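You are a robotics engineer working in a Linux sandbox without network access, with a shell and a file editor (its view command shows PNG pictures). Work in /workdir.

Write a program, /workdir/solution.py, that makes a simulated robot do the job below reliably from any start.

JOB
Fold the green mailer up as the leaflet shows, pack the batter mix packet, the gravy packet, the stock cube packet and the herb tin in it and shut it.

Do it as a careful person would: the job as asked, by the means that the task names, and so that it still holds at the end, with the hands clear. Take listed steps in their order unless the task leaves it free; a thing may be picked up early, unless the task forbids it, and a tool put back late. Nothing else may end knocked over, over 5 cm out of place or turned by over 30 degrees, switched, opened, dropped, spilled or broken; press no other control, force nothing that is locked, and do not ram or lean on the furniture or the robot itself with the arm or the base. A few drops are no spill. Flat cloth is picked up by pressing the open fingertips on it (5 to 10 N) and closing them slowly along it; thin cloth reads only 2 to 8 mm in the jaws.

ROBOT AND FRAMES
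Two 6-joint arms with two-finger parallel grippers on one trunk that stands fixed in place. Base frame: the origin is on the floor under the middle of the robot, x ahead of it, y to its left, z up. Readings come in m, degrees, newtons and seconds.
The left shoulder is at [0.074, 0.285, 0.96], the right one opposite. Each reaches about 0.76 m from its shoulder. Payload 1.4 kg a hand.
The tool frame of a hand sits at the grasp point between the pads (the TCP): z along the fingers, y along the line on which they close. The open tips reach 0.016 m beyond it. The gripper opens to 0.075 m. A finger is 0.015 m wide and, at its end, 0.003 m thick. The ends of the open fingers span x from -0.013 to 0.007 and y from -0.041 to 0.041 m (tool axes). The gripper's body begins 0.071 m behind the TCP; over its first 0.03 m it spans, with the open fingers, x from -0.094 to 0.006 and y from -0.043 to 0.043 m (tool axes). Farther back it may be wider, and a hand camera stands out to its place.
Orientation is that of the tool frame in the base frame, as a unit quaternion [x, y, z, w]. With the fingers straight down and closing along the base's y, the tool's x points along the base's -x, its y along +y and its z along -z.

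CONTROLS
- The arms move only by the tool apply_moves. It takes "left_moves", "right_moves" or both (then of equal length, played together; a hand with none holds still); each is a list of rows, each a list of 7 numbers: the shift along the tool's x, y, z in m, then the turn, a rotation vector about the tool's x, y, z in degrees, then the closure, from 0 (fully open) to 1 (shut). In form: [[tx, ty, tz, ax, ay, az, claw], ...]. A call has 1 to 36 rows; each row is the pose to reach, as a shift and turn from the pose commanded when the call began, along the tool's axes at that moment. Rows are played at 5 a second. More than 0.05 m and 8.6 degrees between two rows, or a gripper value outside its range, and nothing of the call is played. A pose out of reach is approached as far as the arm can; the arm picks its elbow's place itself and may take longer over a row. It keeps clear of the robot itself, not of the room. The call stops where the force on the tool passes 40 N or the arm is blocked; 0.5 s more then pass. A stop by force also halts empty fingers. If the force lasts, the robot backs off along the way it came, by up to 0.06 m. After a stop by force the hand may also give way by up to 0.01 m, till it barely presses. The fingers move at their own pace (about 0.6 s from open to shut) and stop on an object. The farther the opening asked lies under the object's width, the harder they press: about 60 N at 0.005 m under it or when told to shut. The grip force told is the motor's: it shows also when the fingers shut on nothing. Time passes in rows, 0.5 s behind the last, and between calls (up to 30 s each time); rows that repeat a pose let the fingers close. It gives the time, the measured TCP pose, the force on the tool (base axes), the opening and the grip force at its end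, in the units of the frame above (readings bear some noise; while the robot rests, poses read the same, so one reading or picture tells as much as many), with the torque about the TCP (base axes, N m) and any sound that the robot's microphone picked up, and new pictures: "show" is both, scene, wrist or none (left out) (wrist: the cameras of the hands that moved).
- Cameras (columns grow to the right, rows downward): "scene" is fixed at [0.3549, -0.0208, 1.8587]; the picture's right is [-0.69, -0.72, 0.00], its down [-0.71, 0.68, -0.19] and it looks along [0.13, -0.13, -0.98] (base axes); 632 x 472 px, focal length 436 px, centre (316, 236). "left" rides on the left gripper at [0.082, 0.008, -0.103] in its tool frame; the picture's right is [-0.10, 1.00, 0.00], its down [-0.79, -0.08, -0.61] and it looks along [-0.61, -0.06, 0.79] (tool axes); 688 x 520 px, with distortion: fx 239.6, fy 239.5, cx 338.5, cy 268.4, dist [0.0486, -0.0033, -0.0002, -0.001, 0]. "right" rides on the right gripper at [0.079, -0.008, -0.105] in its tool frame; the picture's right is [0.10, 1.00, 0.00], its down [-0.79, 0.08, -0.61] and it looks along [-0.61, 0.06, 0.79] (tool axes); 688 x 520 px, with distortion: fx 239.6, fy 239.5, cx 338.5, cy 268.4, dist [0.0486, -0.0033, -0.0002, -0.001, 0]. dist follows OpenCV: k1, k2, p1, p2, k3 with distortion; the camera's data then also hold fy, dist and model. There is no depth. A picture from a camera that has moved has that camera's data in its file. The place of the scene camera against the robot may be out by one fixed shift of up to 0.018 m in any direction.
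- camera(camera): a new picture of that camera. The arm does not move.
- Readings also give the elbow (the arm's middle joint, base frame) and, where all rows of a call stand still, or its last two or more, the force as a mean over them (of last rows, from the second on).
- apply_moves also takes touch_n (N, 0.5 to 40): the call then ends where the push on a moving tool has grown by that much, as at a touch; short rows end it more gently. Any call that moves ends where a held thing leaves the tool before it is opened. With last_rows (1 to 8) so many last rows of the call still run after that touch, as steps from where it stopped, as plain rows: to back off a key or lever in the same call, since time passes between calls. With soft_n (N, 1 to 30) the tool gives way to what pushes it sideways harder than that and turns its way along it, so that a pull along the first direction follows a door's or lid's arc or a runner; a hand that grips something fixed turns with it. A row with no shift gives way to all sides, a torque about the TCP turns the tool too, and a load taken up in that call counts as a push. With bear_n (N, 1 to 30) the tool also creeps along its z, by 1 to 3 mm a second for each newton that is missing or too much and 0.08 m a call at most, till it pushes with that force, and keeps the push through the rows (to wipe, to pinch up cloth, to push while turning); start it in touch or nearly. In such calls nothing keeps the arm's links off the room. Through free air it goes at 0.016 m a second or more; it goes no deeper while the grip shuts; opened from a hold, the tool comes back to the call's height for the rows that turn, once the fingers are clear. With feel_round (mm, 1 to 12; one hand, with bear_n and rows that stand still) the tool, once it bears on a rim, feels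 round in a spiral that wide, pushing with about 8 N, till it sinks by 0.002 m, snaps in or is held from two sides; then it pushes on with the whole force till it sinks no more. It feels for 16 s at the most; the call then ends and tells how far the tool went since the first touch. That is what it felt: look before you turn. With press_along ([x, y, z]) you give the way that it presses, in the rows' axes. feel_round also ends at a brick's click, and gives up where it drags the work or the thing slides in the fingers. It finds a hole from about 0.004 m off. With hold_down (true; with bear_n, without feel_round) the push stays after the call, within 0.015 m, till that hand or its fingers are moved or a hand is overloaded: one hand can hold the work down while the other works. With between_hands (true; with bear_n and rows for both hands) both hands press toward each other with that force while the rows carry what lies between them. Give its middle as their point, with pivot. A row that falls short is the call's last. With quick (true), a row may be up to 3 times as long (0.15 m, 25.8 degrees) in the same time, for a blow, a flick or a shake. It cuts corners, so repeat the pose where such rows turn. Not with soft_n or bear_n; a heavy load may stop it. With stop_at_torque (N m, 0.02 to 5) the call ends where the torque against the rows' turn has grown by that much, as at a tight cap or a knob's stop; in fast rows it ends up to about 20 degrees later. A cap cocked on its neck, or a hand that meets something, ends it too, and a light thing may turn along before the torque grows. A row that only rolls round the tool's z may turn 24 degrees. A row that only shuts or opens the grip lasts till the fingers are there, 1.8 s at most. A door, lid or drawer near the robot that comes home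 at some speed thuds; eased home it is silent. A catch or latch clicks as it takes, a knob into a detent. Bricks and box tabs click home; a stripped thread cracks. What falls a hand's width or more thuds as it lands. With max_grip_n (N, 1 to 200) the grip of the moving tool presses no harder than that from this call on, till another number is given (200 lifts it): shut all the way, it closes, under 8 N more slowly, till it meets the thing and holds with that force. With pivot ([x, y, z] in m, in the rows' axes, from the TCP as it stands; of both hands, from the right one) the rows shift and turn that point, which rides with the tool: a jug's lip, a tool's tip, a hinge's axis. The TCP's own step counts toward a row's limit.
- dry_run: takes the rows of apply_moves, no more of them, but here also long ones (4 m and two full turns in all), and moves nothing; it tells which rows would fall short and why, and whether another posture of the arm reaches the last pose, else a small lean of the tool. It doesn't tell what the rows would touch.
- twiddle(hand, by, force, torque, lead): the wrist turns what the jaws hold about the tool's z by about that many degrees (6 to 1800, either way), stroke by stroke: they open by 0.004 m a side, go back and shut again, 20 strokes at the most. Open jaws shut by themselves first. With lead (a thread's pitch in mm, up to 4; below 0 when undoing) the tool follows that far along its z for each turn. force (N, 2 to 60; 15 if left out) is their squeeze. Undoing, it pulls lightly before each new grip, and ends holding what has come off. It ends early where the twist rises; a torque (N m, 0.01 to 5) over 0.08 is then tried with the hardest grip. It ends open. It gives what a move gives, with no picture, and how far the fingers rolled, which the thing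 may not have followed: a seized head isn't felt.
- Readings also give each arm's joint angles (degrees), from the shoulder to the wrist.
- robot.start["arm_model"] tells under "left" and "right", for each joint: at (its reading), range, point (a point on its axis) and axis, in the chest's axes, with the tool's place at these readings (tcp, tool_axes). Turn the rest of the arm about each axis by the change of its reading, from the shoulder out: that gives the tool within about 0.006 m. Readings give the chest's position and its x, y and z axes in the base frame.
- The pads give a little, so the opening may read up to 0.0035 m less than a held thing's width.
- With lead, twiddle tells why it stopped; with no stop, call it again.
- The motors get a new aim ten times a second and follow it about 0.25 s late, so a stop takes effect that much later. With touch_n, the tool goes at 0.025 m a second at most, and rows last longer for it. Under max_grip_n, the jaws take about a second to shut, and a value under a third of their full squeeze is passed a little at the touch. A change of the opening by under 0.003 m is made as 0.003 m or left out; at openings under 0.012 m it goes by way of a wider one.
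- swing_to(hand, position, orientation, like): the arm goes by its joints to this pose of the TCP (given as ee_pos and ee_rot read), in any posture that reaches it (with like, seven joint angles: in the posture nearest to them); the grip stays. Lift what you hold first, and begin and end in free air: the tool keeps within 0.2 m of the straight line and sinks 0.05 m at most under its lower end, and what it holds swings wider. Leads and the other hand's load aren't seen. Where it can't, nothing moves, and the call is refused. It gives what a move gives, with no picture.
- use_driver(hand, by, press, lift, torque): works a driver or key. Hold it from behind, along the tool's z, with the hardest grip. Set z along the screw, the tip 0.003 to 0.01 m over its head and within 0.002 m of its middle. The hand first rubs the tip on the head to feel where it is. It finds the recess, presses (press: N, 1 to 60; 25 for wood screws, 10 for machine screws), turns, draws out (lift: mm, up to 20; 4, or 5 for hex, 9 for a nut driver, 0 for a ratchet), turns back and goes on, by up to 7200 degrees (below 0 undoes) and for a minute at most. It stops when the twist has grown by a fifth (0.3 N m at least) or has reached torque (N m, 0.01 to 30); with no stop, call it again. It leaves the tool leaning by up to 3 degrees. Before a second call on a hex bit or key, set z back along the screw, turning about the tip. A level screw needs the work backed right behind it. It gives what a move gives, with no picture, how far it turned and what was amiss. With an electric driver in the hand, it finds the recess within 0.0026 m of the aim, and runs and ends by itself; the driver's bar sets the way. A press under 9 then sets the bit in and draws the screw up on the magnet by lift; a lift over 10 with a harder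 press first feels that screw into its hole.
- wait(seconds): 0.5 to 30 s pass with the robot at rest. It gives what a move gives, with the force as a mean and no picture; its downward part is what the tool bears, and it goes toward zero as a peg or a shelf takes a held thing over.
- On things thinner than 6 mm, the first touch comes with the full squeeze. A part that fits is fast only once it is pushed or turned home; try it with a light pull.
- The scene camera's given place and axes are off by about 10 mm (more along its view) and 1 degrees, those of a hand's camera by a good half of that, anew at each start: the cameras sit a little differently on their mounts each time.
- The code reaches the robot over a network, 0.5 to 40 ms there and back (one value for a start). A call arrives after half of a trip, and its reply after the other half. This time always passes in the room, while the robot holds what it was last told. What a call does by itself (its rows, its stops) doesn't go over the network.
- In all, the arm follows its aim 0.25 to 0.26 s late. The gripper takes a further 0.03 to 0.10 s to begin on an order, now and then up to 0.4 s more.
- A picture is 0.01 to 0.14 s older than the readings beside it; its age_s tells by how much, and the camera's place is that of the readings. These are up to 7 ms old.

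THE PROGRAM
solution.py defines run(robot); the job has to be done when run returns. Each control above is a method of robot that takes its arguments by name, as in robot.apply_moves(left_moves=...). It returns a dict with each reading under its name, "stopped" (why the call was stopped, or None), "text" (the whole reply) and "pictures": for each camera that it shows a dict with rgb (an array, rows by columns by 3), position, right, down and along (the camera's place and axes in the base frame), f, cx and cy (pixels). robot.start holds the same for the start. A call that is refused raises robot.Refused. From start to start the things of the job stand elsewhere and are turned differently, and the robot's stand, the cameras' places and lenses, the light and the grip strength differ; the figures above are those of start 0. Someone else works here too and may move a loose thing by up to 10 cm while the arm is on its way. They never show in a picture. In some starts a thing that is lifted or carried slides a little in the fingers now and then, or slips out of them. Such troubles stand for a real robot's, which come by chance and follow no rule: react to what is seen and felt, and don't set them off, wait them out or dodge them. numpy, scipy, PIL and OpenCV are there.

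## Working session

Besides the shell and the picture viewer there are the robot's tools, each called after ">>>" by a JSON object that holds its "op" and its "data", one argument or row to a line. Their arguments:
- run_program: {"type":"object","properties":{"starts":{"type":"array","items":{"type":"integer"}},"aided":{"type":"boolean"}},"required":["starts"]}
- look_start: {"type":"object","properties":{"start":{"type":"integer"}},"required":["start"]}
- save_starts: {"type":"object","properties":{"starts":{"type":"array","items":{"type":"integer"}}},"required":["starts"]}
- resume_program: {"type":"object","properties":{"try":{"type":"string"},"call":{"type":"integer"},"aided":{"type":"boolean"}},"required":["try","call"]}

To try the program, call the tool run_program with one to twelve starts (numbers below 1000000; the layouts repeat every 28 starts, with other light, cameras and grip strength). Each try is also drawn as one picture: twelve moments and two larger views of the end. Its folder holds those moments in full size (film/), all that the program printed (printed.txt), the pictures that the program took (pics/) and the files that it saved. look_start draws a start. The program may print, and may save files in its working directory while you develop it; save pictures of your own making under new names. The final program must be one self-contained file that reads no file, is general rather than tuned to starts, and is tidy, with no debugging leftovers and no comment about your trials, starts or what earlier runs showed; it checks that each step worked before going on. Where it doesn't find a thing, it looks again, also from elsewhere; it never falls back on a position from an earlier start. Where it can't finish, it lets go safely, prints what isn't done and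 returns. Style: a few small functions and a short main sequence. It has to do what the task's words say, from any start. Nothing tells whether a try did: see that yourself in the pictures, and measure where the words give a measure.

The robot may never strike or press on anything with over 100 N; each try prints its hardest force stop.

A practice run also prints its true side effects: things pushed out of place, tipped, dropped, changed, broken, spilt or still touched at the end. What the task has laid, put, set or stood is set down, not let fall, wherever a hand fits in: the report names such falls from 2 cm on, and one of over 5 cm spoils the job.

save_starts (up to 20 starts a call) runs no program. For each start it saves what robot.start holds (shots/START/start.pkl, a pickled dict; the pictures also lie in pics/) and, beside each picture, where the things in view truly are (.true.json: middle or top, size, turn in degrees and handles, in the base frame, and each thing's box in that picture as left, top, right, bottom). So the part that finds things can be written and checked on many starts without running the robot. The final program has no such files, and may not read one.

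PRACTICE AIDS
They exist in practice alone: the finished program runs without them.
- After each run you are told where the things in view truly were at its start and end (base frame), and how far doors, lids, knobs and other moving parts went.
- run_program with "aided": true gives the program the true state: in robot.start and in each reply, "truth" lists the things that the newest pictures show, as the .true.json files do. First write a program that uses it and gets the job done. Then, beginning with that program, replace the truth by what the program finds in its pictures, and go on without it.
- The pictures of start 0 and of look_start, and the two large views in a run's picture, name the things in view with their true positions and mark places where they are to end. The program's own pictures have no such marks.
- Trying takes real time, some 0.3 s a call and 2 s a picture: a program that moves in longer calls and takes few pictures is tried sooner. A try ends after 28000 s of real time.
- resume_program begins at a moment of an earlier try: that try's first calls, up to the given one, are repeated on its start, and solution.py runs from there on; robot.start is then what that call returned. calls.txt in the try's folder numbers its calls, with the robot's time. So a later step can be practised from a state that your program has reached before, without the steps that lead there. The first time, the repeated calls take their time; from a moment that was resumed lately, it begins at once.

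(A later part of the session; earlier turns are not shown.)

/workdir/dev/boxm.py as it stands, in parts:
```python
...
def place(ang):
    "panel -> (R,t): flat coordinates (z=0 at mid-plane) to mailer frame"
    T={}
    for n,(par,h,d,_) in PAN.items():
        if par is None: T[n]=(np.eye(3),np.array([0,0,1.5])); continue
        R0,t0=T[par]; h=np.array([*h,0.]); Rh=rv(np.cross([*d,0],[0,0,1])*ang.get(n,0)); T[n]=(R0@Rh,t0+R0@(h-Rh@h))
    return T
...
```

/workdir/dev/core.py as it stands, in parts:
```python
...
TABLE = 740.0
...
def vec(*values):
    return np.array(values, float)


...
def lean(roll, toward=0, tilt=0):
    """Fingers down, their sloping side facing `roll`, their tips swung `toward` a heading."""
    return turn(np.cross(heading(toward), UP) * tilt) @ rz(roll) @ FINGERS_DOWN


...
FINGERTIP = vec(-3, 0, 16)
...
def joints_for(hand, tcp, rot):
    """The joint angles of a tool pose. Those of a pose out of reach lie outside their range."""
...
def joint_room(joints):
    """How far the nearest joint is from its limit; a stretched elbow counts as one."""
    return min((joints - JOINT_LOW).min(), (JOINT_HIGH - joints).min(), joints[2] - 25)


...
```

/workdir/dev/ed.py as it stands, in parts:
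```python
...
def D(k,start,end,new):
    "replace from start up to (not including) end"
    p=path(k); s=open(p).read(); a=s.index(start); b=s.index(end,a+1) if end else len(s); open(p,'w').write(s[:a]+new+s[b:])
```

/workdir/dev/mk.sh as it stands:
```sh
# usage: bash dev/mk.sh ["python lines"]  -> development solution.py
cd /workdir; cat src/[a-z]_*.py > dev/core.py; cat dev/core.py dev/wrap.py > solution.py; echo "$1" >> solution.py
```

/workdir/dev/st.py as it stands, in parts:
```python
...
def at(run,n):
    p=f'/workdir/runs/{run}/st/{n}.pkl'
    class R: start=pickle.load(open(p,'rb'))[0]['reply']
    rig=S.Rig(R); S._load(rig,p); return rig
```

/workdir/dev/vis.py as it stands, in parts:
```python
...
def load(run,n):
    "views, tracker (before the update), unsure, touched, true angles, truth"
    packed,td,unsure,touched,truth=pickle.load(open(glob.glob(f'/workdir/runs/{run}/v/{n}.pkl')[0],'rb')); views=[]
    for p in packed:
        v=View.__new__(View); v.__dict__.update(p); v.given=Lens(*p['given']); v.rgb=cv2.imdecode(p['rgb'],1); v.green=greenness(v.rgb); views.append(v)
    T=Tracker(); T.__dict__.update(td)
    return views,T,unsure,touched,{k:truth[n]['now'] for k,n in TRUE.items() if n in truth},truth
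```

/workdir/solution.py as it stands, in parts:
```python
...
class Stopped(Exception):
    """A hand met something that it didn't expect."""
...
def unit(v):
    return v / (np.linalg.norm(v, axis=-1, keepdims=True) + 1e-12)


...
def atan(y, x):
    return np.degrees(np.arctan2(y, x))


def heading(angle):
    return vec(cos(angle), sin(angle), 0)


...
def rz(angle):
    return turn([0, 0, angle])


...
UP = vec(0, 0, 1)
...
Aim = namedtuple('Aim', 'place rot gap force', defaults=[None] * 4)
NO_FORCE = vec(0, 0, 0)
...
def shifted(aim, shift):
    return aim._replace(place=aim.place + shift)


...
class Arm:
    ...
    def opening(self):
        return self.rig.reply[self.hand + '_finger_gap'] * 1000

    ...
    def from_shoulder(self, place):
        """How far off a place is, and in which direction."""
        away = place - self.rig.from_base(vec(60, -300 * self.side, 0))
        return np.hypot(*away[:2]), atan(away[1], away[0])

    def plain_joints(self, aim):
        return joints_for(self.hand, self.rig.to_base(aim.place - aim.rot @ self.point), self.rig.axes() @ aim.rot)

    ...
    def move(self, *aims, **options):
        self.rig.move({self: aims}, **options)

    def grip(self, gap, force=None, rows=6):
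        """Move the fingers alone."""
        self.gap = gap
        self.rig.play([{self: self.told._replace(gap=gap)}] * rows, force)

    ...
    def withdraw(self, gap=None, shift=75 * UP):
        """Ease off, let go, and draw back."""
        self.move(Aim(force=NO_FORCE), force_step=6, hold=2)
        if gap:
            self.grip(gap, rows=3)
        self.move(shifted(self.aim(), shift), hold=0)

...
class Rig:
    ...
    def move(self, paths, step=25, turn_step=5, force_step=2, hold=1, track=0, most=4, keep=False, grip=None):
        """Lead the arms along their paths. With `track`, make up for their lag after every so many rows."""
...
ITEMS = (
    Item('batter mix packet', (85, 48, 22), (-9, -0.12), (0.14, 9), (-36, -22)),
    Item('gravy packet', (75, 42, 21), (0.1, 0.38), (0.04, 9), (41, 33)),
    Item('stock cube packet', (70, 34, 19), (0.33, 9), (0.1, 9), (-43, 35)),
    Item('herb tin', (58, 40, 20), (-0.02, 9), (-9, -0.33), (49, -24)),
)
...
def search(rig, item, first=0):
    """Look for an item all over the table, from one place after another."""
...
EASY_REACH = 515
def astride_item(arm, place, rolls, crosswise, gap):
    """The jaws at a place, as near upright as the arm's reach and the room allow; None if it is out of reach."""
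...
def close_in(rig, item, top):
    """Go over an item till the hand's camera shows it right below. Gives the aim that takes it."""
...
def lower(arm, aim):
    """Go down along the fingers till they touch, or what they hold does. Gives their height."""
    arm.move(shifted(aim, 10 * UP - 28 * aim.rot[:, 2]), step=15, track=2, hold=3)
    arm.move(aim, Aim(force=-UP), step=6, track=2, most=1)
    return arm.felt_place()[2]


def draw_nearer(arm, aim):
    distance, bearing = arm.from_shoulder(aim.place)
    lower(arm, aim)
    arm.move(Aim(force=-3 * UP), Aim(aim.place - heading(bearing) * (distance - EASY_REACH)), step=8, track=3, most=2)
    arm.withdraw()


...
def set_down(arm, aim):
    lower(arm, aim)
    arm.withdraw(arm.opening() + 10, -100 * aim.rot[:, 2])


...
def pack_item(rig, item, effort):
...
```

```bash
cd /workdir; for s in 13 21 35; do echo S$s; python3 - <<E
import json,glob
t=json.load(open(glob.glob('shots/%d/pics/*scene.true.json'%($s%28))[0])) if glob.glob('shots/%d/pics/*scene.true.json'%($s%28)) else None
t=t if isinstance(t,list) else t.get('things',t)
for x in t:
    if 'packet' in x['name'] or 'tin' in x['name'] or 'tray' in x['name']: print(x['name'][:6],[round(v*1000) for v in x['centre']],x.get('yaw'),[round(v*1000) for v in x['size']])
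E
grep -A0 ' grip r' runs/113_start$s/log.txt | cut -c1-160; done; ls shots/0 shots/0/pics; cat dev/col.py | head -40
```

```text
S13
batter [509, -339, 755] 94.0 [85, 48, 22]
gravy  [583, -337, 754] 89.0 [75, 42, 21]
stock  [657, -336, 753] 93.0 [70, 34, 19]
herb t [731, -334, 754] 88.0 [58, 40, 20]
#136 grip r(513 128 10) e(1 1 -1) F(-1 1 0) g47
--
#176 grip r(498 196 4) e(0 0 -2) F(-1 -1 0) g42
S21
batter [533, -244, 755] -33.0 [85, 48, 22]
gravy  [489, -304, 754] -38.0 [75, 42, 21]
stock  [445, -363, 753] -34.0 [70, 34, 19]
herb t [401, -423, 754] -39.0 [58, 40, 20]
small  [469, -331, 746] -36.0 [150, 300, 12]
#109 grip r(425 172 13) e(0 5 0) F(-1 -2 0) g47
--
#147 grip r(483 117 6) e(1 1 -1) F(0 1 -1) g41
--
#187 grip r(543 72 6) e(2 0 -1) F(-1 1 2) g33 stock(443 -367 14 -38 0)
--
#229 grip r(606 29 6) e(3 -1 -1) F(0 0 0) g43 herb (398 -427 14 -37 0) small(474 -325 6 -37 0)
--
#252 grip r(581 19 5) e(1 0 -1) F(0 1 3) g47 herb (389 -403 14 -37 0) small(473 -307 6 -37 0)
--
#277 grip r(581 20 6) e(1 0 -1) F(-1 0 0) g43
--
#301 grip r(563 4 6) e(0 -1 -1) F(-1 0 5) g42
S35
batter [659, -172, 755] -89.0 [85, 48, 22]
gravy  [585, -170, 754] -94.0 [75, 42, 21]
stock  [511, -167, 753] -90.0 [70, 34, 19]
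herb t [437, -164, 754] -95.0 [58, 40, 20]
#157 grip r(360 218 8) e(-3 -1 -2) F(0 0 2) g42
--
#194 grip r(338 154 5) e(2 -2 -1) F(0 -1 0) g33 stock(507 -167 14 -91 0)
--
#231 grip r(335 87 11) e(-2 4 -3) F(0 0 2) g40
shots/0:
pics
start.pkl

shots/0/pics:
000_left.json
000_left.png
000_left.true.json
000_right.json
000_right.png
000_right.true.json
000_scene.json
000_scene.png
000_scene.true.json
import pickle
from kin import *
CAP,XC=pickle.load(open('/workdir/dev/caps.pkl','rb'))
def frames(h,q):
    P,A,tcp=chain(h); R=np.eye(3); t=np.zeros(3); out=[]
    for i in range(6):
        Ri=rod(A[i],np.radians(q[i]-Q0[i])); t=t+R@(P[i]-Ri@P[i]); R=R@Ri; out.append((R,R@P[i]+t))
    out[5]=(R@DOWN,R@tcp+t); return out
def segs(h,q,c):
    Fr=frames(h,q); A=[];B=[];r=[]
    for k,(l,_,_,_,f) in enumerate(CAP):
        a,b,rr=XC[7*k:7*k+3],XC[7*k+3:7*k+6],XC[7*k+6]; R,t=Fr[l]
        for s in ((1,-1) if f else (1 if h=='left' else -1,)):
            m=np.array([1,s,1]); o=np.array([0,f*s*0.0375*(1-c),0]); A.append(t+R@(a*m+o)); B.append(t+R@(b*m+o)); r.append(rr)
    return np.array(A),np.array(B),np.array(r)
def segdist(a,b,c,d):
    u=(b-a)[:,None]; v=(d-c)[None]; w=a[:,None]-c[None]
    A=(u*u).sum(-1)+1e-12;Bq=(u*v).sum(-1);C=(v*v).sum(-1)+1e-12;Dq=(u*w).sum(-1);E=(v*w).sum(-1)
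    s=np.clip((Bq*E-C*Dq)/(A*C-Bq*Bq+1e-14),0,1); t=np.clip((Bq*s+E)/C,0,1); s=np.clip((Bq*t-Dq)/A,0,1)
    return np.linalg.norm(w+s[...,None]*u-t[...,None]*v,axis=-1)
def gap(ql,qr,cl=1,cr=1):
    a,b,r=segs('left',ql,cl); c,d,r2=segs('right',qr,cr); return (segdist(a,b,c,d)-r[:,None]-r2).min()
```

```bash
cd /workdir; cat dev/ed.py; cat dev/st.py; cat src/[a-z]_*.py > dev/core.py; cd dev; python3 - <<'E'
from core import *
for d in (600,640,680,705,720):
  for r in (60,75,90):
    out=[]
    for t in range(30,71,5):
        rot=lean(r,0,t)
        out.append(min(round(joint_room(joints_for('right',vec(60+d,-300,TABLE+15+h)-rot@FINGERTIP,rot))) for h in (0,20)))
    print(d,r,out)
E
```

```text
"""tiny edit helper: from ed import *; R('e_fold','old','new')"""
import glob
def path(k): return glob.glob(f'/workdir/src/{k}*.py')[0] if '/' not in k else k
def R(k,*pairs):
    p=path(k); s=open(p).read()
    for a,b in zip(pairs[::2],pairs[1::2]):
        if s.count(a)!=1: print('!! count',s.count(a),repr(a[:70]))
        s=s.replace(a,b)
    open(p,'w').write(s)
def D(k,start,end,new):
    "replace from start up to (not including) end"
    p=path(k); s=open(p).read(); a=s.index(start); b=s.index(end,a+1) if end else len(s); open(p,'w').write(s[:a]+new+s[b:])
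"""load a checkpoint offline: from st import *; rig=at('101_start9',427)"""
import sys,os,pickle,importlib.util,numpy as np
sp=importlib.util.spec_from_file_location('sol','/workdir/solution.py'); S=importlib.util.module_from_spec(sp); sp.loader.exec_module(S)
np.set_printoptions(precision=1,suppress=True,linewidth=150)
def at(run,n):
    p=f'/workdir/runs/{run}/st/{n}.pkl'
    class R: start=pickle.load(open(p,'rb'))[0]['reply']
    rig=S.Rig(R); S._load(rig,p); return rig
600 60 [36, 46, 55, 61, 61, 60, 50, 41, 32]
600 75 [40, 47, 47, 46, 46, 46, 46, 39, 30]
600 90 [32, 32, 32, 32, 31, 31, 31, 30, 28]
640 60 [2, 24, 36, 45, 52, 56, 56, 49, 40]
640 75 [13, 29, 40, 46, 46, 46, 45, 45, 38]
640 90 [22, 32, 31, 31, 31, 31, 30, 30, 30]
680 60 [-61, -41, 2, 22, 33, 40, 46, 48, 46]
680 75 [-53, -33, 13, 27, 36, 43, 45, 45, 45]
680 90 [-43, -4, 20, 31, 31, 31, 30, 30, 30]
705 60 [-86, -66, -46, -28, 14, 26, 33, 38, 41]
705 75 [-78, -58, -39, 2, 19, 29, 35, 39, 40]
705 90 [-68, -49, -31, 12, 24, 30, 30, 30, 30]
720 60 [-101, -81, -61, -43, -27, 13, 23, 30, 33]
720 75 [-93, -73, -54, -37, 2, 18, 26, 31, 34]
720 90 [-83, -64, -46, -30, 11, 22, 28, 30, 29]
```

```bash
cd /workdir/dev; python3 - <<'E'
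from ed import *
D('f','def taking(','def close_in(','''def hooking(arm, item, top):
    """The shut fingers laid over an item's far edge."""
    yaw, (_, bearing) = atan(top.rot[1, 0], top.rot[0, 0]), arm.from_shoulder(top.place)
    quarters = round((bearing - yaw) / 90)
    away = np.clip(yaw + 90 * quarters, bearing - 15, bearing + 15)
    return Aim(top.place + heading(away) * (item.size[quarters % 2] / 2 + 11) - 5 * UP, lean(away + 85, away, 55), 0)


def taking(arm, item, top):
    """The open jaws astride an item or, if it is too far off for that, the shut ones behind it."""
    yaw = atan(top.rot[1, 0], top.rot[0, 0])
    return (astride_item(arm, vec(*top.place[:2], 4), (yaw, yaw + 180), range(-8, 9, 4), item.size[1] + 17)
            or hooking(arm, item, top))


''')
D('f','def draw_nearer(','def set_down(','''def draw_nearer(arm, aim):
    way = min(arm.from_shoulder(aim.place)[0] - EASY_REACH, 90) * unit(aim.rot[:, 2] * [-1, -1, 0])
    lower(arm, aim)
    arm.move(Aim(force=-2.5 * UP), Aim(aim.place + way), step=8, track=3, most=2)
    arm.withdraw()


def pick_up(arm, item, aim):
    """Take an item by its sides. If the jaws stay too wide, they hold the tray's rim too, and go again above that."""
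    height = lower(arm, aim)
    if height > 19:
        raise Stopped(f"the fingers don't get down beside the {item.name}")
    arm.move(Aim(vec(*aim.place[:2], height + 2), force=NO_FORCE), keep=True)
    arm.grip(0, 12)
    if arm.opening() > item.size[1] + 2:
        arm.grip(aim.gap, rows=3)
        arm.move(Aim(vec(*aim.place[:2], min(height + 11, 19))), track=2, hold=3)
        arm.grip(0)
    if not item.size[2] - 5 < arm.opening() < item.size[1] + 3:
        raise Stopped(f'the jaws missed the {item.name}')
    arm.rig.taken.add(item.name)
    arm.move(shifted(arm.aim(), 55 * UP), step=15)


''')
D('f','def pack_item(','    pick_up(arm, item, aim)\n    try','''def pack_item(rig, item, effort):
    arm = rig.right
    for _ in range(4):
        aim = close_in(rig, item, search(rig, item, effort))
        if aim.gap:
            break
        draw_nearer(arm, aim)
    else:
        raise Stopped(f'the {item.name} is out of reach')
''')
R('f','EASY_REACH = 515','EASY_REACH = 535')
R('e','''    rig.move({arm: [at(arm, diagonal, -effort, table[arm])._replace(force=-0.7 * UP)] for arm in arms}, step=5, hold=0)
    rig.move({arm: [at(arm, diagonal, -effort, table[arm], share) for share in whole_way] for arm in arms},
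             step=8, track=3, most=2)
''','''    squeeze = (2 + 0.5 * effort) * vec(1, diagonal, 0)
    rig.move({arm: [at(arm, diagonal, 0, table[arm])._replace(force=-0.7 * UP), Aim(force=-0.5 * UP - arm.side * squeeze)]
              for arm in arms}, step=5, force_step=1, hold=0)
    rig.move({arm: [at(arm, diagonal, 0, table[arm], share) for share in whole_way] for arm in arms},
             step=8, track=3, most=2 + effort, hold=3)
''')
E
cd ..; bash dev/mk.sh "$(cat dev/pk.txt)"; python3 -c "
import ast;ast.parse(open('solution.py').read())"; cd dev; python3 - <<'E'
from st import *
rig=at('113_start13',199)
top=S.Aim(S.vec(506,261,24),S.rz(4))
a=S.taking(rig.right,S.ITEMS[2],top); print(a)
print(S.joint_room(rig.right.plain_joints(a)))
E
```

```text
Aim(place=array([504. , 288.9,  19. ]), rot=array([[ 1. , -0. , -0.1],
       [ 0. , -0.6,  0.8],
       [-0.1, -0.8, -0.6]]), gap=0, force=None)
30.094443439748446
```

>>> {"op": "run_program", "data": {
  "starts": [13,20,21,35],
  "aided": true
}}

```text
start 13: the program ran to its end; ended at 444 s after 338 calls; force stops 0; side effects: none; picture: runs/114_start13/film.png
truly, at the start (base frame, m): green mailer middle [0.454, 0.107, 0.741], turned -37.0 degrees; batter mix packet middle [0.509, -0.339, 0.755], turned 94.0 degrees; green mailer inside top [0.457, 0.11, 0.743], turned -37.0 degrees; gravy packet middle [0.583, -0.337, 0.754], turned 89.0 degrees; stock cube packet middle [0.657, -0.336, 0.753], turned 93.0 degrees; herb tin middle [0.731, -0.334, 0.754], turned 88.0 degrees; green mailer left front ear middle [0.288, 0.111, 0.741], turned to -0.0 degrees (shut 90.0, open 0.0); green mailer front wall middle [0.394, 0.029, 0.741], turned to 0.0 degrees (shut 90.0, open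 0.0); green mailer left outer wall middle [0.342, 0.193, 0.741], turned to 0.0 degrees (shut 90.0, open 0.0); green mailer left wall top middle [0.314, 0.215, 0.741], turned to 0.0 degrees (shut 90.0, open 0.0); green mailer left inner wall middle [0.286, 0.236, 0.741], turned to 0.0 degrees (shut 90.0, open 0.0); green mailer right front ear middle [0.502, -0.052, 0.741], turned to -0.0 degrees (shut 90.0, open 0.0); green mailer left back ear middle [0.407, 0.267, 0.741], turned to 0.0 degrees (shut 90.0, open 0.0); green mailer right outer wall middle [0.566, 0.022, 0.741], turned to 0.0 degrees (shut 90.0, open 0.0); green mailer back wall middle [0.515, 0.186, 0.741], turned to -0.0 degrees (shut 90.0, open 0.0); green mailer right wall top middle [0.595, 0.0, 0.741], turned to 0.0 degrees (shut 90.0, open 0.0)
truly, at the end (base frame, m): green mailer middle [0.387, 0.161, 0.741], turned -90.0 degrees; batter mix packet middle [0.36, 0.19, 0.754], turned -96.0 degrees; green mailer inside top [0.391, 0.161, 0.743], turned -90.0 degrees; gravy packet middle [0.417, 0.119, 0.753], turned -91.0 degrees; stock cube packet middle [0.419, 0.207, 0.752], turned -95.0 degrees; herb tin middle [0.364, 0.116, 0.753], turned -91.0 degrees; green mailer front wall middle [0.316, 0.162, 0.774], turned to 82.5 degrees (shut 90.0, open 0.0); green mailer left front ear middle [0.299, 0.291, 0.77], turned to -36.0 degrees (shut 90.0, open 0.0); green mailer back wall middle [0.486, 0.161, 0.742], turned to 0.0 degrees (shut 90.0, open 0.0); green mailer left wall top middle [0.387, 0.338, 0.742], turned to 0.0 degrees (shut 90.0, open 0.0); green mailer left inner wall middle [0.388, 0.374, 0.742], turned to -0.0 degrees (shut 90.0, open 0.0); green mailer left outer wall middle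 [0.387, 0.302, 0.742], turned to 0.0 degrees (shut 90.0, open 0.0); green mailer right outer wall middle [0.386, 0.02, 0.742], turned to 0.0 degrees (shut 90.0, open 0.0); green mailer right back ear middle [0.484, 0.026, 0.742], turned to 0.1 degrees (shut 90.0, open 0.0); green mailer right wall top middle [0.386, -0.015, 0.742], turned to 0.1 degrees (shut 90.0, open 0.0); green mailer left back ear middle [0.485, 0.296, 0.742], turned to 0.0 degrees (shut 90.0, open 0.0)
truly, parts that move: green mailer left front ear turns from 90 (shut) to 0 (open) degrees: -0 at the start, -69.4 to -0 on the way, -36 at the end; green mailer front wall turns from 90 (shut) to 0 (open) degrees: 0 at the start, 0 to 158.5 on the way, 82.5 at the end; green mailer left outer wall turns from 90 (shut) to 0 (open) degrees: 0 at the start, 0 to 0.5 on the way, 0 at the end; green mailer left wall top turns from 90 (shut) to 0 (open) degrees: 0 at the start, 0 to 0 on the way, 0 at the end; green mailer left inner wall turns from 90 (shut) to 0 (open) degrees: 0 at the start, 0 to 0 on the way, -0 at the end; green mailer right front ear turns from 90 (shut) to 0 (open) degrees: -0 at the start, -69.4 to 0.1 on the way, -36.1 at the end; green mailer left back ear turns from 90 (shut) to 0 (open) degrees: 0 at the start, 0 to 0 on the way, 0 at the end; green mailer right outer wall turns from 90 (shut) to 0 (open) degrees: 0 at the start, 0 to 0.1 on the way, 0 at the end
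== #338 END t=444 real=507

start 20: the program ran to its end; ended at 350 s after 260 calls; force stops 0; side effects: none; picture: runs/114_start20/film.png
truly, at the start (base frame, m): green mailer middle [0.34, 0.195, 0.741], turned -93.0 degrees; batter mix packet middle [0.244, -0.121, 0.755], turned -1.0 degrees; green mailer inside top [0.344, 0.195, 0.743], turned -93.0 degrees; gravy packet middle [0.239, -0.195, 0.754], turned -7.0 degrees; stock cube packet middle [0.233, -0.269, 0.753], turned -2.0 degrees; herb tin middle [0.227, -0.343, 0.754], turned -8.0 degrees; green mailer right front ear middle [0.235, 0.066, 0.741], turned to -0.0 degrees (shut 90.0, open 0.0); green mailer right outer wall middle [0.333, 0.054, 0.741], turned to 0.0 degrees (shut 90.0, open 0.0); green mailer right wall top middle [0.331, 0.019, 0.741], turned to 0.0 degrees (shut 90.0, open 0.0); green mailer right inner wall middle [0.329, -0.017, 0.741], turned to 0.0 degrees (shut 90.0, open 0.0); small steel tray middle [0.236, -0.229, 0.746], turned -5.0 degrees; green mailer front wall middle [0.242, 0.201, 0.741], turned to 0.0 degrees (shut 90.0, open 0.0); green mailer right back ear middle [0.431, 0.055, 0.741], turned to 0.0 degrees (shut 90.0, open 0.0); green mailer back wall middle [0.439, 0.19, 0.741], turned to -0.0 degrees (shut 90.0, open 0.0); green mailer right lid wing middle [0.531, 0.063, 0.741], turned to 0.0 degrees (shut 90.0, open 0.0); green mailer left front ear middle [0.25, 0.335, 0.741], turned to -0.0 degrees (shut 90.0, open 0.0)
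truly, at the end (base frame, m): green mailer middle [0.354, 0.204, 0.741], turned -84.0 degrees; batter mix packet middle [0.323, 0.234, 0.754], turned 86.0 degrees; green mailer inside top [0.358, 0.204, 0.743], turned -84.0 degrees; gravy packet middle [0.388, 0.157, 0.753], turned 94.0 degrees; stock cube packet middle [0.38, 0.249, 0.752], turned 90.0 degrees; herb tin middle [0.335, 0.148, 0.753], turned 94.0 degrees; green mailer front wall middle [0.283, 0.197, 0.773], turned to 81.7 degrees (shut 90.0, open 0.0); green mailer right front ear middle [0.28, 0.066, 0.77], turned to -34.9 degrees (shut 90.0, open 0.0); green mailer right outer wall middle [0.368, 0.064, 0.742], turned to 0.0 degrees (shut 90.0, open 0.0); green mailer left front ear middle [0.253, 0.324, 0.77], turned to -34.7 degrees (shut 90.0, open 0.0); green mailer back wall middle [0.453, 0.214, 0.742], turned to 0.0 degrees (shut 90.0, open 0.0); green mailer left wall top middle [0.336, 0.38, 0.742], turned to 0.0 degrees (shut 90.0, open 0.0); green mailer left inner wall middle [0.332, 0.415, 0.742], turned to 0.0 degrees (shut 90.0, open 0.0); green mailer left outer wall middle [0.339, 0.344, 0.742], turned to 0.0 degrees (shut 90.0, open 0.0); green mailer right wall top middle [0.372, 0.028, 0.742], turned to 0.0 degrees (shut 90.0, open 0.0); green mailer right back ear middle [0.465, 0.08, 0.742], turned to 0.0 degrees (shut 90.0, open 0.0)
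truly, parts that move: green mailer right front ear turns from 90 (shut) to 0 (open) degrees: -0 at the start, -69.2 to -0 on the way, -34.9 at the end; green mailer right outer wall turns from 90 (shut) to 0 (open) degrees: 0 at the start, 0 to 0 on the way, 0 at the end; green mailer right wall top turns from 90 (shut) to 0 (open) degrees: 0 at the start, 0 to 0 on the way, 0 at the end; green mailer right inner wall turns from 90 (shut) to 0 (open) degrees: 0 at the start, 0 to 0 on the way, -0 at the end; green mailer front wall turns from 90 (shut) to 0 (open) degrees: 0 at the start, 0 to 158.4 on the way, 81.7 at the end; green mailer right back ear turns from 90 (shut) to 0 (open) degrees: 0 at the start, 0 to 0 on the way, 0 at the end; green mailer back wall turns from 90 (shut) to 0 (open) degrees: -0 at the start, -0 to -0 on the way, 0 at the end; green mailer right lid wing turns from 90 (shut) to 0 (open) degrees: 0 at the start, 0 to 0 on the way, 0 at the end
== #260 END t=350 real=425

start 21: the program ran to its end; ended at 319 s after 249 calls; force stops 0; side effects: none; picture: runs/114_start21/film.png
truly, at the start (base frame, m): green mailer middle [0.414, 0.092, 0.741], turned -101.0 degrees; batter mix packet middle [0.533, -0.244, 0.755], turned -33.0 degrees; green mailer inside top [0.418, 0.091, 0.743], turned -101.0 degrees; gravy packet middle [0.489, -0.304, 0.754], turned -38.0 degrees; stock cube packet middle [0.445, -0.363, 0.753], turned -34.0 degrees; herb tin middle [0.401, -0.423, 0.754], turned -39.0 degrees; green mailer right front ear middle [0.291, -0.021, 0.741], turned to -0.0 degrees (shut 90.0, open 0.0); green mailer front wall middle [0.317, 0.112, 0.741], turned to 0.0 degrees (shut 90.0, open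 0.0); green mailer right outer wall middle [0.386, -0.046, 0.741], turned to 0.0 degrees (shut 90.0, open 0.0); green mailer right wall top middle [0.378, -0.081, 0.741], turned to 0.0 degrees (shut 90.0, open 0.0); green mailer right inner wall middle [0.371, -0.116, 0.741], turned to 0.0 degrees (shut 90.0, open 0.0); green mailer right back ear middle [0.483, -0.06, 0.741], turned to 0.0 degrees (shut 90.0, open 0.0); small steel tray middle [0.469, -0.331, 0.746], turned -36.0 degrees; green mailer left front ear middle [0.345, 0.243, 0.741], turned to -0.0 degrees (shut 90.0, open 0.0); green mailer back wall middle [0.511, 0.072, 0.741], turned to -0.0 degrees (shut 90.0, open 0.0); green mailer left outer wall middle [0.442, 0.23, 0.741], turned to 0.0 degrees (shut 90.0, open 0.0)
truly, at the end (base frame, m): green mailer middle [0.375, 0.176, 0.741], turned -88.0 degrees; batter mix packet middle [0.349, 0.2, 0.754], turned 86.0 degrees; green mailer inside top [0.379, 0.176, 0.743], turned -88.0 degrees; gravy packet middle [0.409, 0.135, 0.753], turned 89.0 degrees; stock cube packet middle [0.408, 0.22, 0.752], turned 86.0 degrees; herb tin middle [0.354, 0.116, 0.753], turned 92.0 degrees; green mailer front wall middle [0.303, 0.173, 0.773], turned to 81.1 degrees (shut 90.0, open 0.0); green mailer right front ear middle [0.296, 0.04, 0.77], turned to -25.0 degrees (shut 90.0, open 0.0); green mailer back wall middle [0.474, 0.179, 0.742], turned to 0.0 degrees (shut 90.0, open 0.0); green mailer left front ear middle [0.286, 0.304, 0.77], turned to -25.0 degrees (shut 90.0, open 0.0); green mailer right outer wall middle [0.38, 0.035, 0.742], turned to 0.0 degrees (shut 90.0, open 0.0); green mailer left wall top middle [0.368, 0.352, 0.742], turned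 to -0.0 degrees (shut 90.0, open 0.0); green mailer left inner wall middle [0.367, 0.388, 0.742], turned to 0.0 degrees (shut 90.0, open 0.0); green mailer left outer wall middle [0.369, 0.316, 0.742], turned to 0.0 degrees (shut 90.0, open 0.0); green mailer right wall top middle [0.382, -0.001, 0.742], turned to 0.0 degrees (shut 90.0, open 0.0); green mailer right back ear middle [0.478, 0.045, 0.742], turned to 0.1 degrees (shut 90.0, open 0.0)
truly, parts that move: green mailer right front ear turns from 90 (shut) to 0 (open) degrees: -0 at the start, -53.9 to -0 on the way, -25 at the end; green mailer front wall turns from 90 (shut) to 0 (open) degrees: 0 at the start, 0 to 153.8 on the way, 81.1 at the end; green mailer right outer wall turns from 90 (shut) to 0 (open) degrees: 0 at the start, 0 to 0 on the way, 0 at the end; green mailer right wall top turns from 90 (shut) to 0 (open) degrees: 0 at the start, 0 to 0 on the way, 0 at the end; green mailer right inner wall turns from 90 (shut) to 0 (open) degrees: 0 at the start, 0 to 0 on the way, 0 at the end; green mailer right back ear turns from 90 (shut) to 0 (open) degrees: 0 at the start, 0 to 0.1 on the way, 0.1 at the end; green mailer left front ear turns from 90 (shut) to 0 (open) degrees: -0 at the start, -53.9 to -0 on the way, -25 at the end; green mailer back wall turns from 90 (shut) to 0 (open) degrees: -0 at the start, -0 to -0 on the way, 0 at the end
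== #249 END t=319 real=396

start 35: the program ran to its end; ended at 406 s after 310 calls; force stops 0; side effects: none; picture: runs/114_start35/film.png
truly, at the start (base frame, m): green mailer middle [0.45, 0.272, 0.741], turned -142.0 degrees; batter mix packet middle [0.659, -0.172, 0.755], turned -89.0 degrees; green mailer inside top [0.453, 0.269, 0.743], turned -142.0 degrees; gravy packet middle [0.585, -0.169, 0.754], turned -94.0 degrees; stock cube packet middle [0.511, -0.167, 0.753], turned -90.0 degrees; herb tin middle [0.437, -0.164, 0.754], turned -95.0 degrees; green mailer right inner wall middle [0.283, 0.142, 0.741], turned to 0.0 degrees (shut 90.0, open 0.0); green mailer right wall top middle [0.311, 0.163, 0.741], turned to 0.0 degrees (shut 90.0, open 0.0); green mailer right outer wall middle [0.339, 0.185, 0.741], turned to 0.0 degrees (shut 90.0, open 0.0); green mailer right front ear middle [0.284, 0.266, 0.741], turned to -0.0 degrees (shut 90.0, open 0.0); green mailer right back ear middle [0.404, 0.112, 0.741], turned to 0.0 degrees (shut 90.0, open 0.0); pot stand frame middle [0.555, -0.565, 0.749], turned -90.0 degrees; green mailer right lid wing middle [0.477, 0.042, 0.741], turned to 0.0 degrees (shut 90.0, open 0.0); green mailer front wall middle [0.39, 0.35, 0.741], turned to 0.0 degrees (shut 90.0, open 0.0); green mailer back wall middle [0.512, 0.194, 0.741], turned to -0.0 degrees (shut 90.0, open 0.0); dark slat middle [0.655, -0.535, 0.749], turned -88.0 degrees
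truly, at the end (base frame, m): green mailer middle [0.373, 0.17, 0.741], turned -89.0 degrees; batter mix packet middle [0.354, 0.196, 0.754], turned -91.0 degrees; green mailer inside top [0.377, 0.17, 0.743], turned -89.0 degrees; gravy packet middle [0.409, 0.13, 0.753], turned -89.0 degrees; stock cube packet middle [0.41, 0.213, 0.752], turned 83.0 degrees; herb tin middle [0.351, 0.116, 0.753], turned 90.0 degrees; green mailer front wall middle [0.302, 0.169, 0.773], turned to 81.3 degrees (shut 90.0, open 0.0); green mailer back wall middle [0.473, 0.172, 0.741], turned to -0.0 degrees (shut 90.0, open 0.0); green mailer left front ear middle [0.287, 0.3, 0.77], turned to -24.9 degrees (shut 90.0, open 0.0); green mailer right front ear middle [0.292, 0.036, 0.77], turned to -24.5 degrees (shut 90.0, open 0.0); green mailer left wall top middle [0.37, 0.347, 0.742], turned to -0.1 degrees (shut 90.0, open 0.0); green mailer left inner wall middle [0.369, 0.382, 0.742], turned to -0.0 degrees (shut 90.0, open 0.0); green mailer right outer wall middle [0.376, 0.029, 0.742], turned to 0.0 degrees (shut 90.0, open 0.0); green mailer left outer wall middle [0.371, 0.311, 0.742], turned to 0.0 degrees (shut 90.0, open 0.0); green mailer right back ear middle [0.474, 0.037, 0.742], turned to 0.1 degrees (shut 90.0, open 0.0); green mailer right wall top middle [0.377, -0.007, 0.742], turned to 0.0 degrees (shut 90.0, open 0.0)
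truly, parts that move: green mailer right inner wall turns from 90 (shut) to 0 (open) degrees: 0 at the start, -0.1 to 0 on the way, -0 at the end; green mailer right wall top turns from 90 (shut) to 0 (open) degrees: 0 at the start, 0 to 0 on the way, 0 at the end; green mailer right outer wall turns from 90 (shut) to 0 (open) degrees: 0 at the start, 0 to 0.1 on the way, 0 at the end; green mailer right front ear turns from 90 (shut) to 0 (open) degrees: -0 at the start, -51 to 0.1 on the way, -24.5 at the end; green mailer right back ear turns from 90 (shut) to 0 (open) degrees: 0 at the start, 0 to 0.1 on the way, 0.1 at the end; green mailer right lid wing turns from 90 (shut) to 0 (open) degrees: 0 at the start, 0 to 0 on the way, 0 at the end; green mailer front wall turns from 90 (shut) to 0 (open) degrees: 0 at the start, 0 to 153.2 on the way, 81.3 at the end; green mailer back wall turns from 90 (shut) to 0 (open) degrees: -0 at the start, -0 to -0 on the way, -0 at the end
== #310 END t=406 real=483
```

```bash
cd /workdir; for s in 13 20 21 35; do echo S$s; grep -E '^== |!|PACK|draw_nearer|small' runs/114_start$s/log.txt | grep -v STEP | sed 's/ real=.*//' | cut -c1-130; done; cat dev/sum.sh
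```

```text
S13
== #15 slide_blank 0 t=24
== #45 slide_blank 1 t=61
== #70 raise_front 0 t=92
== #70 lift_front_edge 0 t=92
== #125 pack_item batte 0 t=173
PACK #163 batte share 1.28 off(7 3 1 y-3 t0)
== #163 pack_item gravy 0 t=221
PACK #201 gravy share 0.94 off(-2 -3 0 y-3 t0)
== #201 pack_item stock 0 t=270
#219 draw_nearer r(509 205 19) e(0 -1 0) F(-1 1 0) g0 stock(569 -340 13 92 0) 
PACK #260 stock share 1.10 off(-3 -3 0 y-5 t0)
== #260 pack_item herb  0 t=346
#278 draw_nearer r(497 281 20) e(-2 0 1) F(0 2 1) g0 herb (642 -332 14 88 0) 
#297 draw_nearer r(497 206 20) e(0 0 1) F(0 2 1) g0 herb (567 -333 14 85 0) 
PACK #338 herb  share 0.97 off(-4 1 1 y-1 t0)
== #338 END t=444
S20
== #15 slide_blank 0 t=25
== #38 raise_front 0 t=55
== #38 lift_front_edge 0 t=55
   !#54 GAP 6
== #59 lift_front_edge 1 t=91
   !#83 GAP 5
== #107 pack_item batte 0 t=164
PACK #144 batte share 1.36 off(-2 5 1 y0 t0)
== #144 pack_item gravy 0 t=208
PACK #182 gravy share 0.92 off(5 -5 0 y-4 t0)
== #182 pack_item stock 0 t=254
PACK #222 stock share 1.12 off(1 -4 0 y-6 t0)
== #222 pack_item herb  0 t=302
PACK #260 herb  share 1.00 off(5 -1 1 y-2 t0)
== #260 END t=350
S21
== #15 slide_blank 0 t=24
== #40 raise_front 0 t=55
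== #40 lift_front_edge 0 t=55
== #96 pack_item batte 0 t=137
PACK #133 batte share 1.34 off(9 -1 1 y-4 t0)
== #133 pack_item gravy 0 t=181
PACK #171 gravy share 0.94 off(1 -1 0 y-3 t0)
== #171 pack_item stock 0 t=225
PACK #211 stock share 1.12 off(0 0 0 y-6 t0)
== #211 pack_item herb  0 t=273
PACK #249 herb  share 1.03 off(10 1 1 y0 t0)
== #249 END t=319
S35
== #15 slide_blank 0 t=27
== #45 slide_blank 1 t=64
== #70 slide_blank 2 t=94
== #91 raise_front 0 t=120
== #91 lift_front_edge 0 t=120
== #144 pack_item gravy 0 t=202
PACK #181 gravy share 1.02 off(-1 1 0 y-1 t0)
== #181 pack_item stock 0 t=242
PACK #218 stock share 1.03 off(1 1 0 y-8 t0)
== #218 pack_item herb  0 t=293
PACK #255 herb  share 0.98 off(3 1 1 y0 t0)
== #255 pack_item batte 0 t=342
#271 draw_nearer r(352 230 22) e(-1 1 3) F(0 3 1) g0 batte(573 -174 15 -93 0) 
PACK #310 batte share 1.23 off(10 3 1 y-2 t0)
== #310 END t=406
# usage: sum.sh RUN [regex]  -> compact view of the logs
for d in /workdir/runs/$1_start*; do echo "--- $d"; grep -E "^==|^EXC|   !#|LOOK s|$2^PACK" $d/log.txt | sed -E 's/ real=[0-9]+//; s/out of reach, approached as f/OOR/' | cut -c1-170; done
```

```bash
cd /workdir; grep -E 'slide_blank|LOOK slr' runs/114_start35/log.txt | sed -n '4,24p' | cut -c1-150;  awk '/== #38 lift/,/== #59/' runs/114_start20/log.txt | cut -c1-170
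```

```text
== #15 slide_blank 0 t=27 real=23
#20 LOOK slr 0.91 at(459 276 -142) err(9 4 0)
#25 slide_blank l(-172 -67 2) e(-6 -3 1) F(-4 -1 2) g0 r(176 72 6) e(10 8 1) F(6 4 2) g0 M+(3 3 0 t0) 
#38 slide_blank l(65 -142 1) e(0 -1 0) F(-4 1 4) g0 r(171 199 5) e(0 0 0) F(-1 0 -1) g0 M+(66 -42 19 t0) 
#39 slide_blank l(68 -159 3) e(1 -2 -1) F(-1 2 -1) g0 r(165 215 6) e(-4 -1 2) F(0 -1 1) g0 
#40 slide_blank l(64 -161 60) e(-3 1 0) F(1 1 -1) g0 r(166 219 61) e(-2 -1 1) F(0 0 -1) g0 
#45 LOOK slr 0.19 0.95 at(386 241 -122) err(9 4 0)
== #45 slide_blank 1 t=64 real=73
#50 LOOK slr 0.89 at(386 240 -122) err(9 3 0)
#55 slide_blank l(-168 -63 0) e(-2 1 0) F(-3 0 2) g0 r(175 69 4) e(9 5 1) F(5 2 5) g0 M+(6 3 1 t0) 
#63 slide_blank l(-56 -130 -1) e(-1 -18 0) F(-7 -8 -1) g0 r(165 165 4) e(8 -8 1) F(4 -2 11) g0 M+(50 -17 30 t0) 
#64 slide_blank l(-60 -131 2) e(-2 -3 -2) F(-1 0 -1) g0 r(163 191 5) e(2 1 1) F(1 -1 1) g0 
#65 slide_blank l(-63 -133 57) e(-3 0 -3) F(0 1 -1) g0 r(159 195 62) e(-3 1 2) F(-1 -1 0) g0 
#70 LOOK slr 0.98 at(369 183 -92) err(10 2 0)
== #70 slide_blank 2 t=94 real=115
#75 LOOK slr 0.95 at(369 184 -92) err(10 3 0)
#80 slide_blank l(-170 62 2) e(-4 -2 2) F(-3 3 0) g0 r(174 -67 3) e(8 -3 1) F(5 -3 2) g0 M+(4 -3 2 t0) 
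#84 slide_blank l(-170 66 0) e(-5 -9 0) F(-6 -1 3) g0 r(179 -45 2) e(8 -2 0) F(7 -5 4) g0 M+(5 13 4 t0) 
#85 slide_blank l(-179 80 2) e(-2 -7 -2) F(1 -3 1) g0 r(182 -47 3) e(-1 7 -1) F(-2 3 0) g0 
#86 slide_blank l(-184 87 60) e(-4 -3 0) F(0 -1 -1) g0 r(193 -54 56) e(6 3 -4) F(0 0 -1) g0 M+(2 -1 0 t0) 
#91 LOOK slr 0.96 at(377 172 -86) err(10 2 0)
== #38 lift_front_edge 0 t=55 real=57
#40 LOOK r 0.86 d(-1 -1 -2) err(-1 -12 -1)
#42 press_on<hold_floor r(22 33 12) e(0 0 -1) F(3 -3 0) g0 
#45 press_on<hold_floor r(21 34 2) e(-1 1 -1) F(2 0 4) g0 
#46 press_on<hold_floor r(24 29 -6) e(2 -4 -9) F(1 0 21) g0 
#48 LOOK l 0.90 d(-2 -1 0) err(1 -14 -1)
#49 touch_down l(-33 -144 15) e(-3 -4 1) F(-1 0 1) g75 
#52 touch_down l(-31 -141 4) e(-1 -1 4) F(2 -1 24) g75 
#53 lift_front_edge l(-31 -123 6) e(-1 5 2) F(-1 -15 1) g75 r(19 21 -6) e(-1 -10 -9) F(1 12 22) g0 
   !#54 GAP 6
#54 lift_front_edge l(-5 -34 69) e(25 67 14) F(0 0 -1) g75 r(21 25 -6) e(2 -7 -9) F(3 5 22) g0 M+(0 3 -1 t0) F=11 
#55 lift_front_edge l(-30 -144 38) e(0 2 -1) F(0 1 -2) g75 r(24 29 -6) e(4 -3 -9) F(1 2 22) g0 
#56 lift_front_edge l(-28 -136 83) e(2 2 -1) F(0 0 0) g75 
#59 LOOK sl 0.99 at(362 211 -89) err(0 -11 -2) F~10/11
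== #59 lift_front_edge 1 t=91 real=106
```

```bash
cd /workdir/dev; python3 - <<'E'
from ed import *
R('e',"Aim(force=-0.5 * UP - arm.side * squeeze)","Aim(force=-0.9 * UP - arm.side * squeeze)")
E
cd ..; bash dev/mk.sh "STOP=r'^(?!slide).* [3]\$'"; tail -1 solution.py
```

```text
STOP=r'^(?!slide).* [3]$'
```

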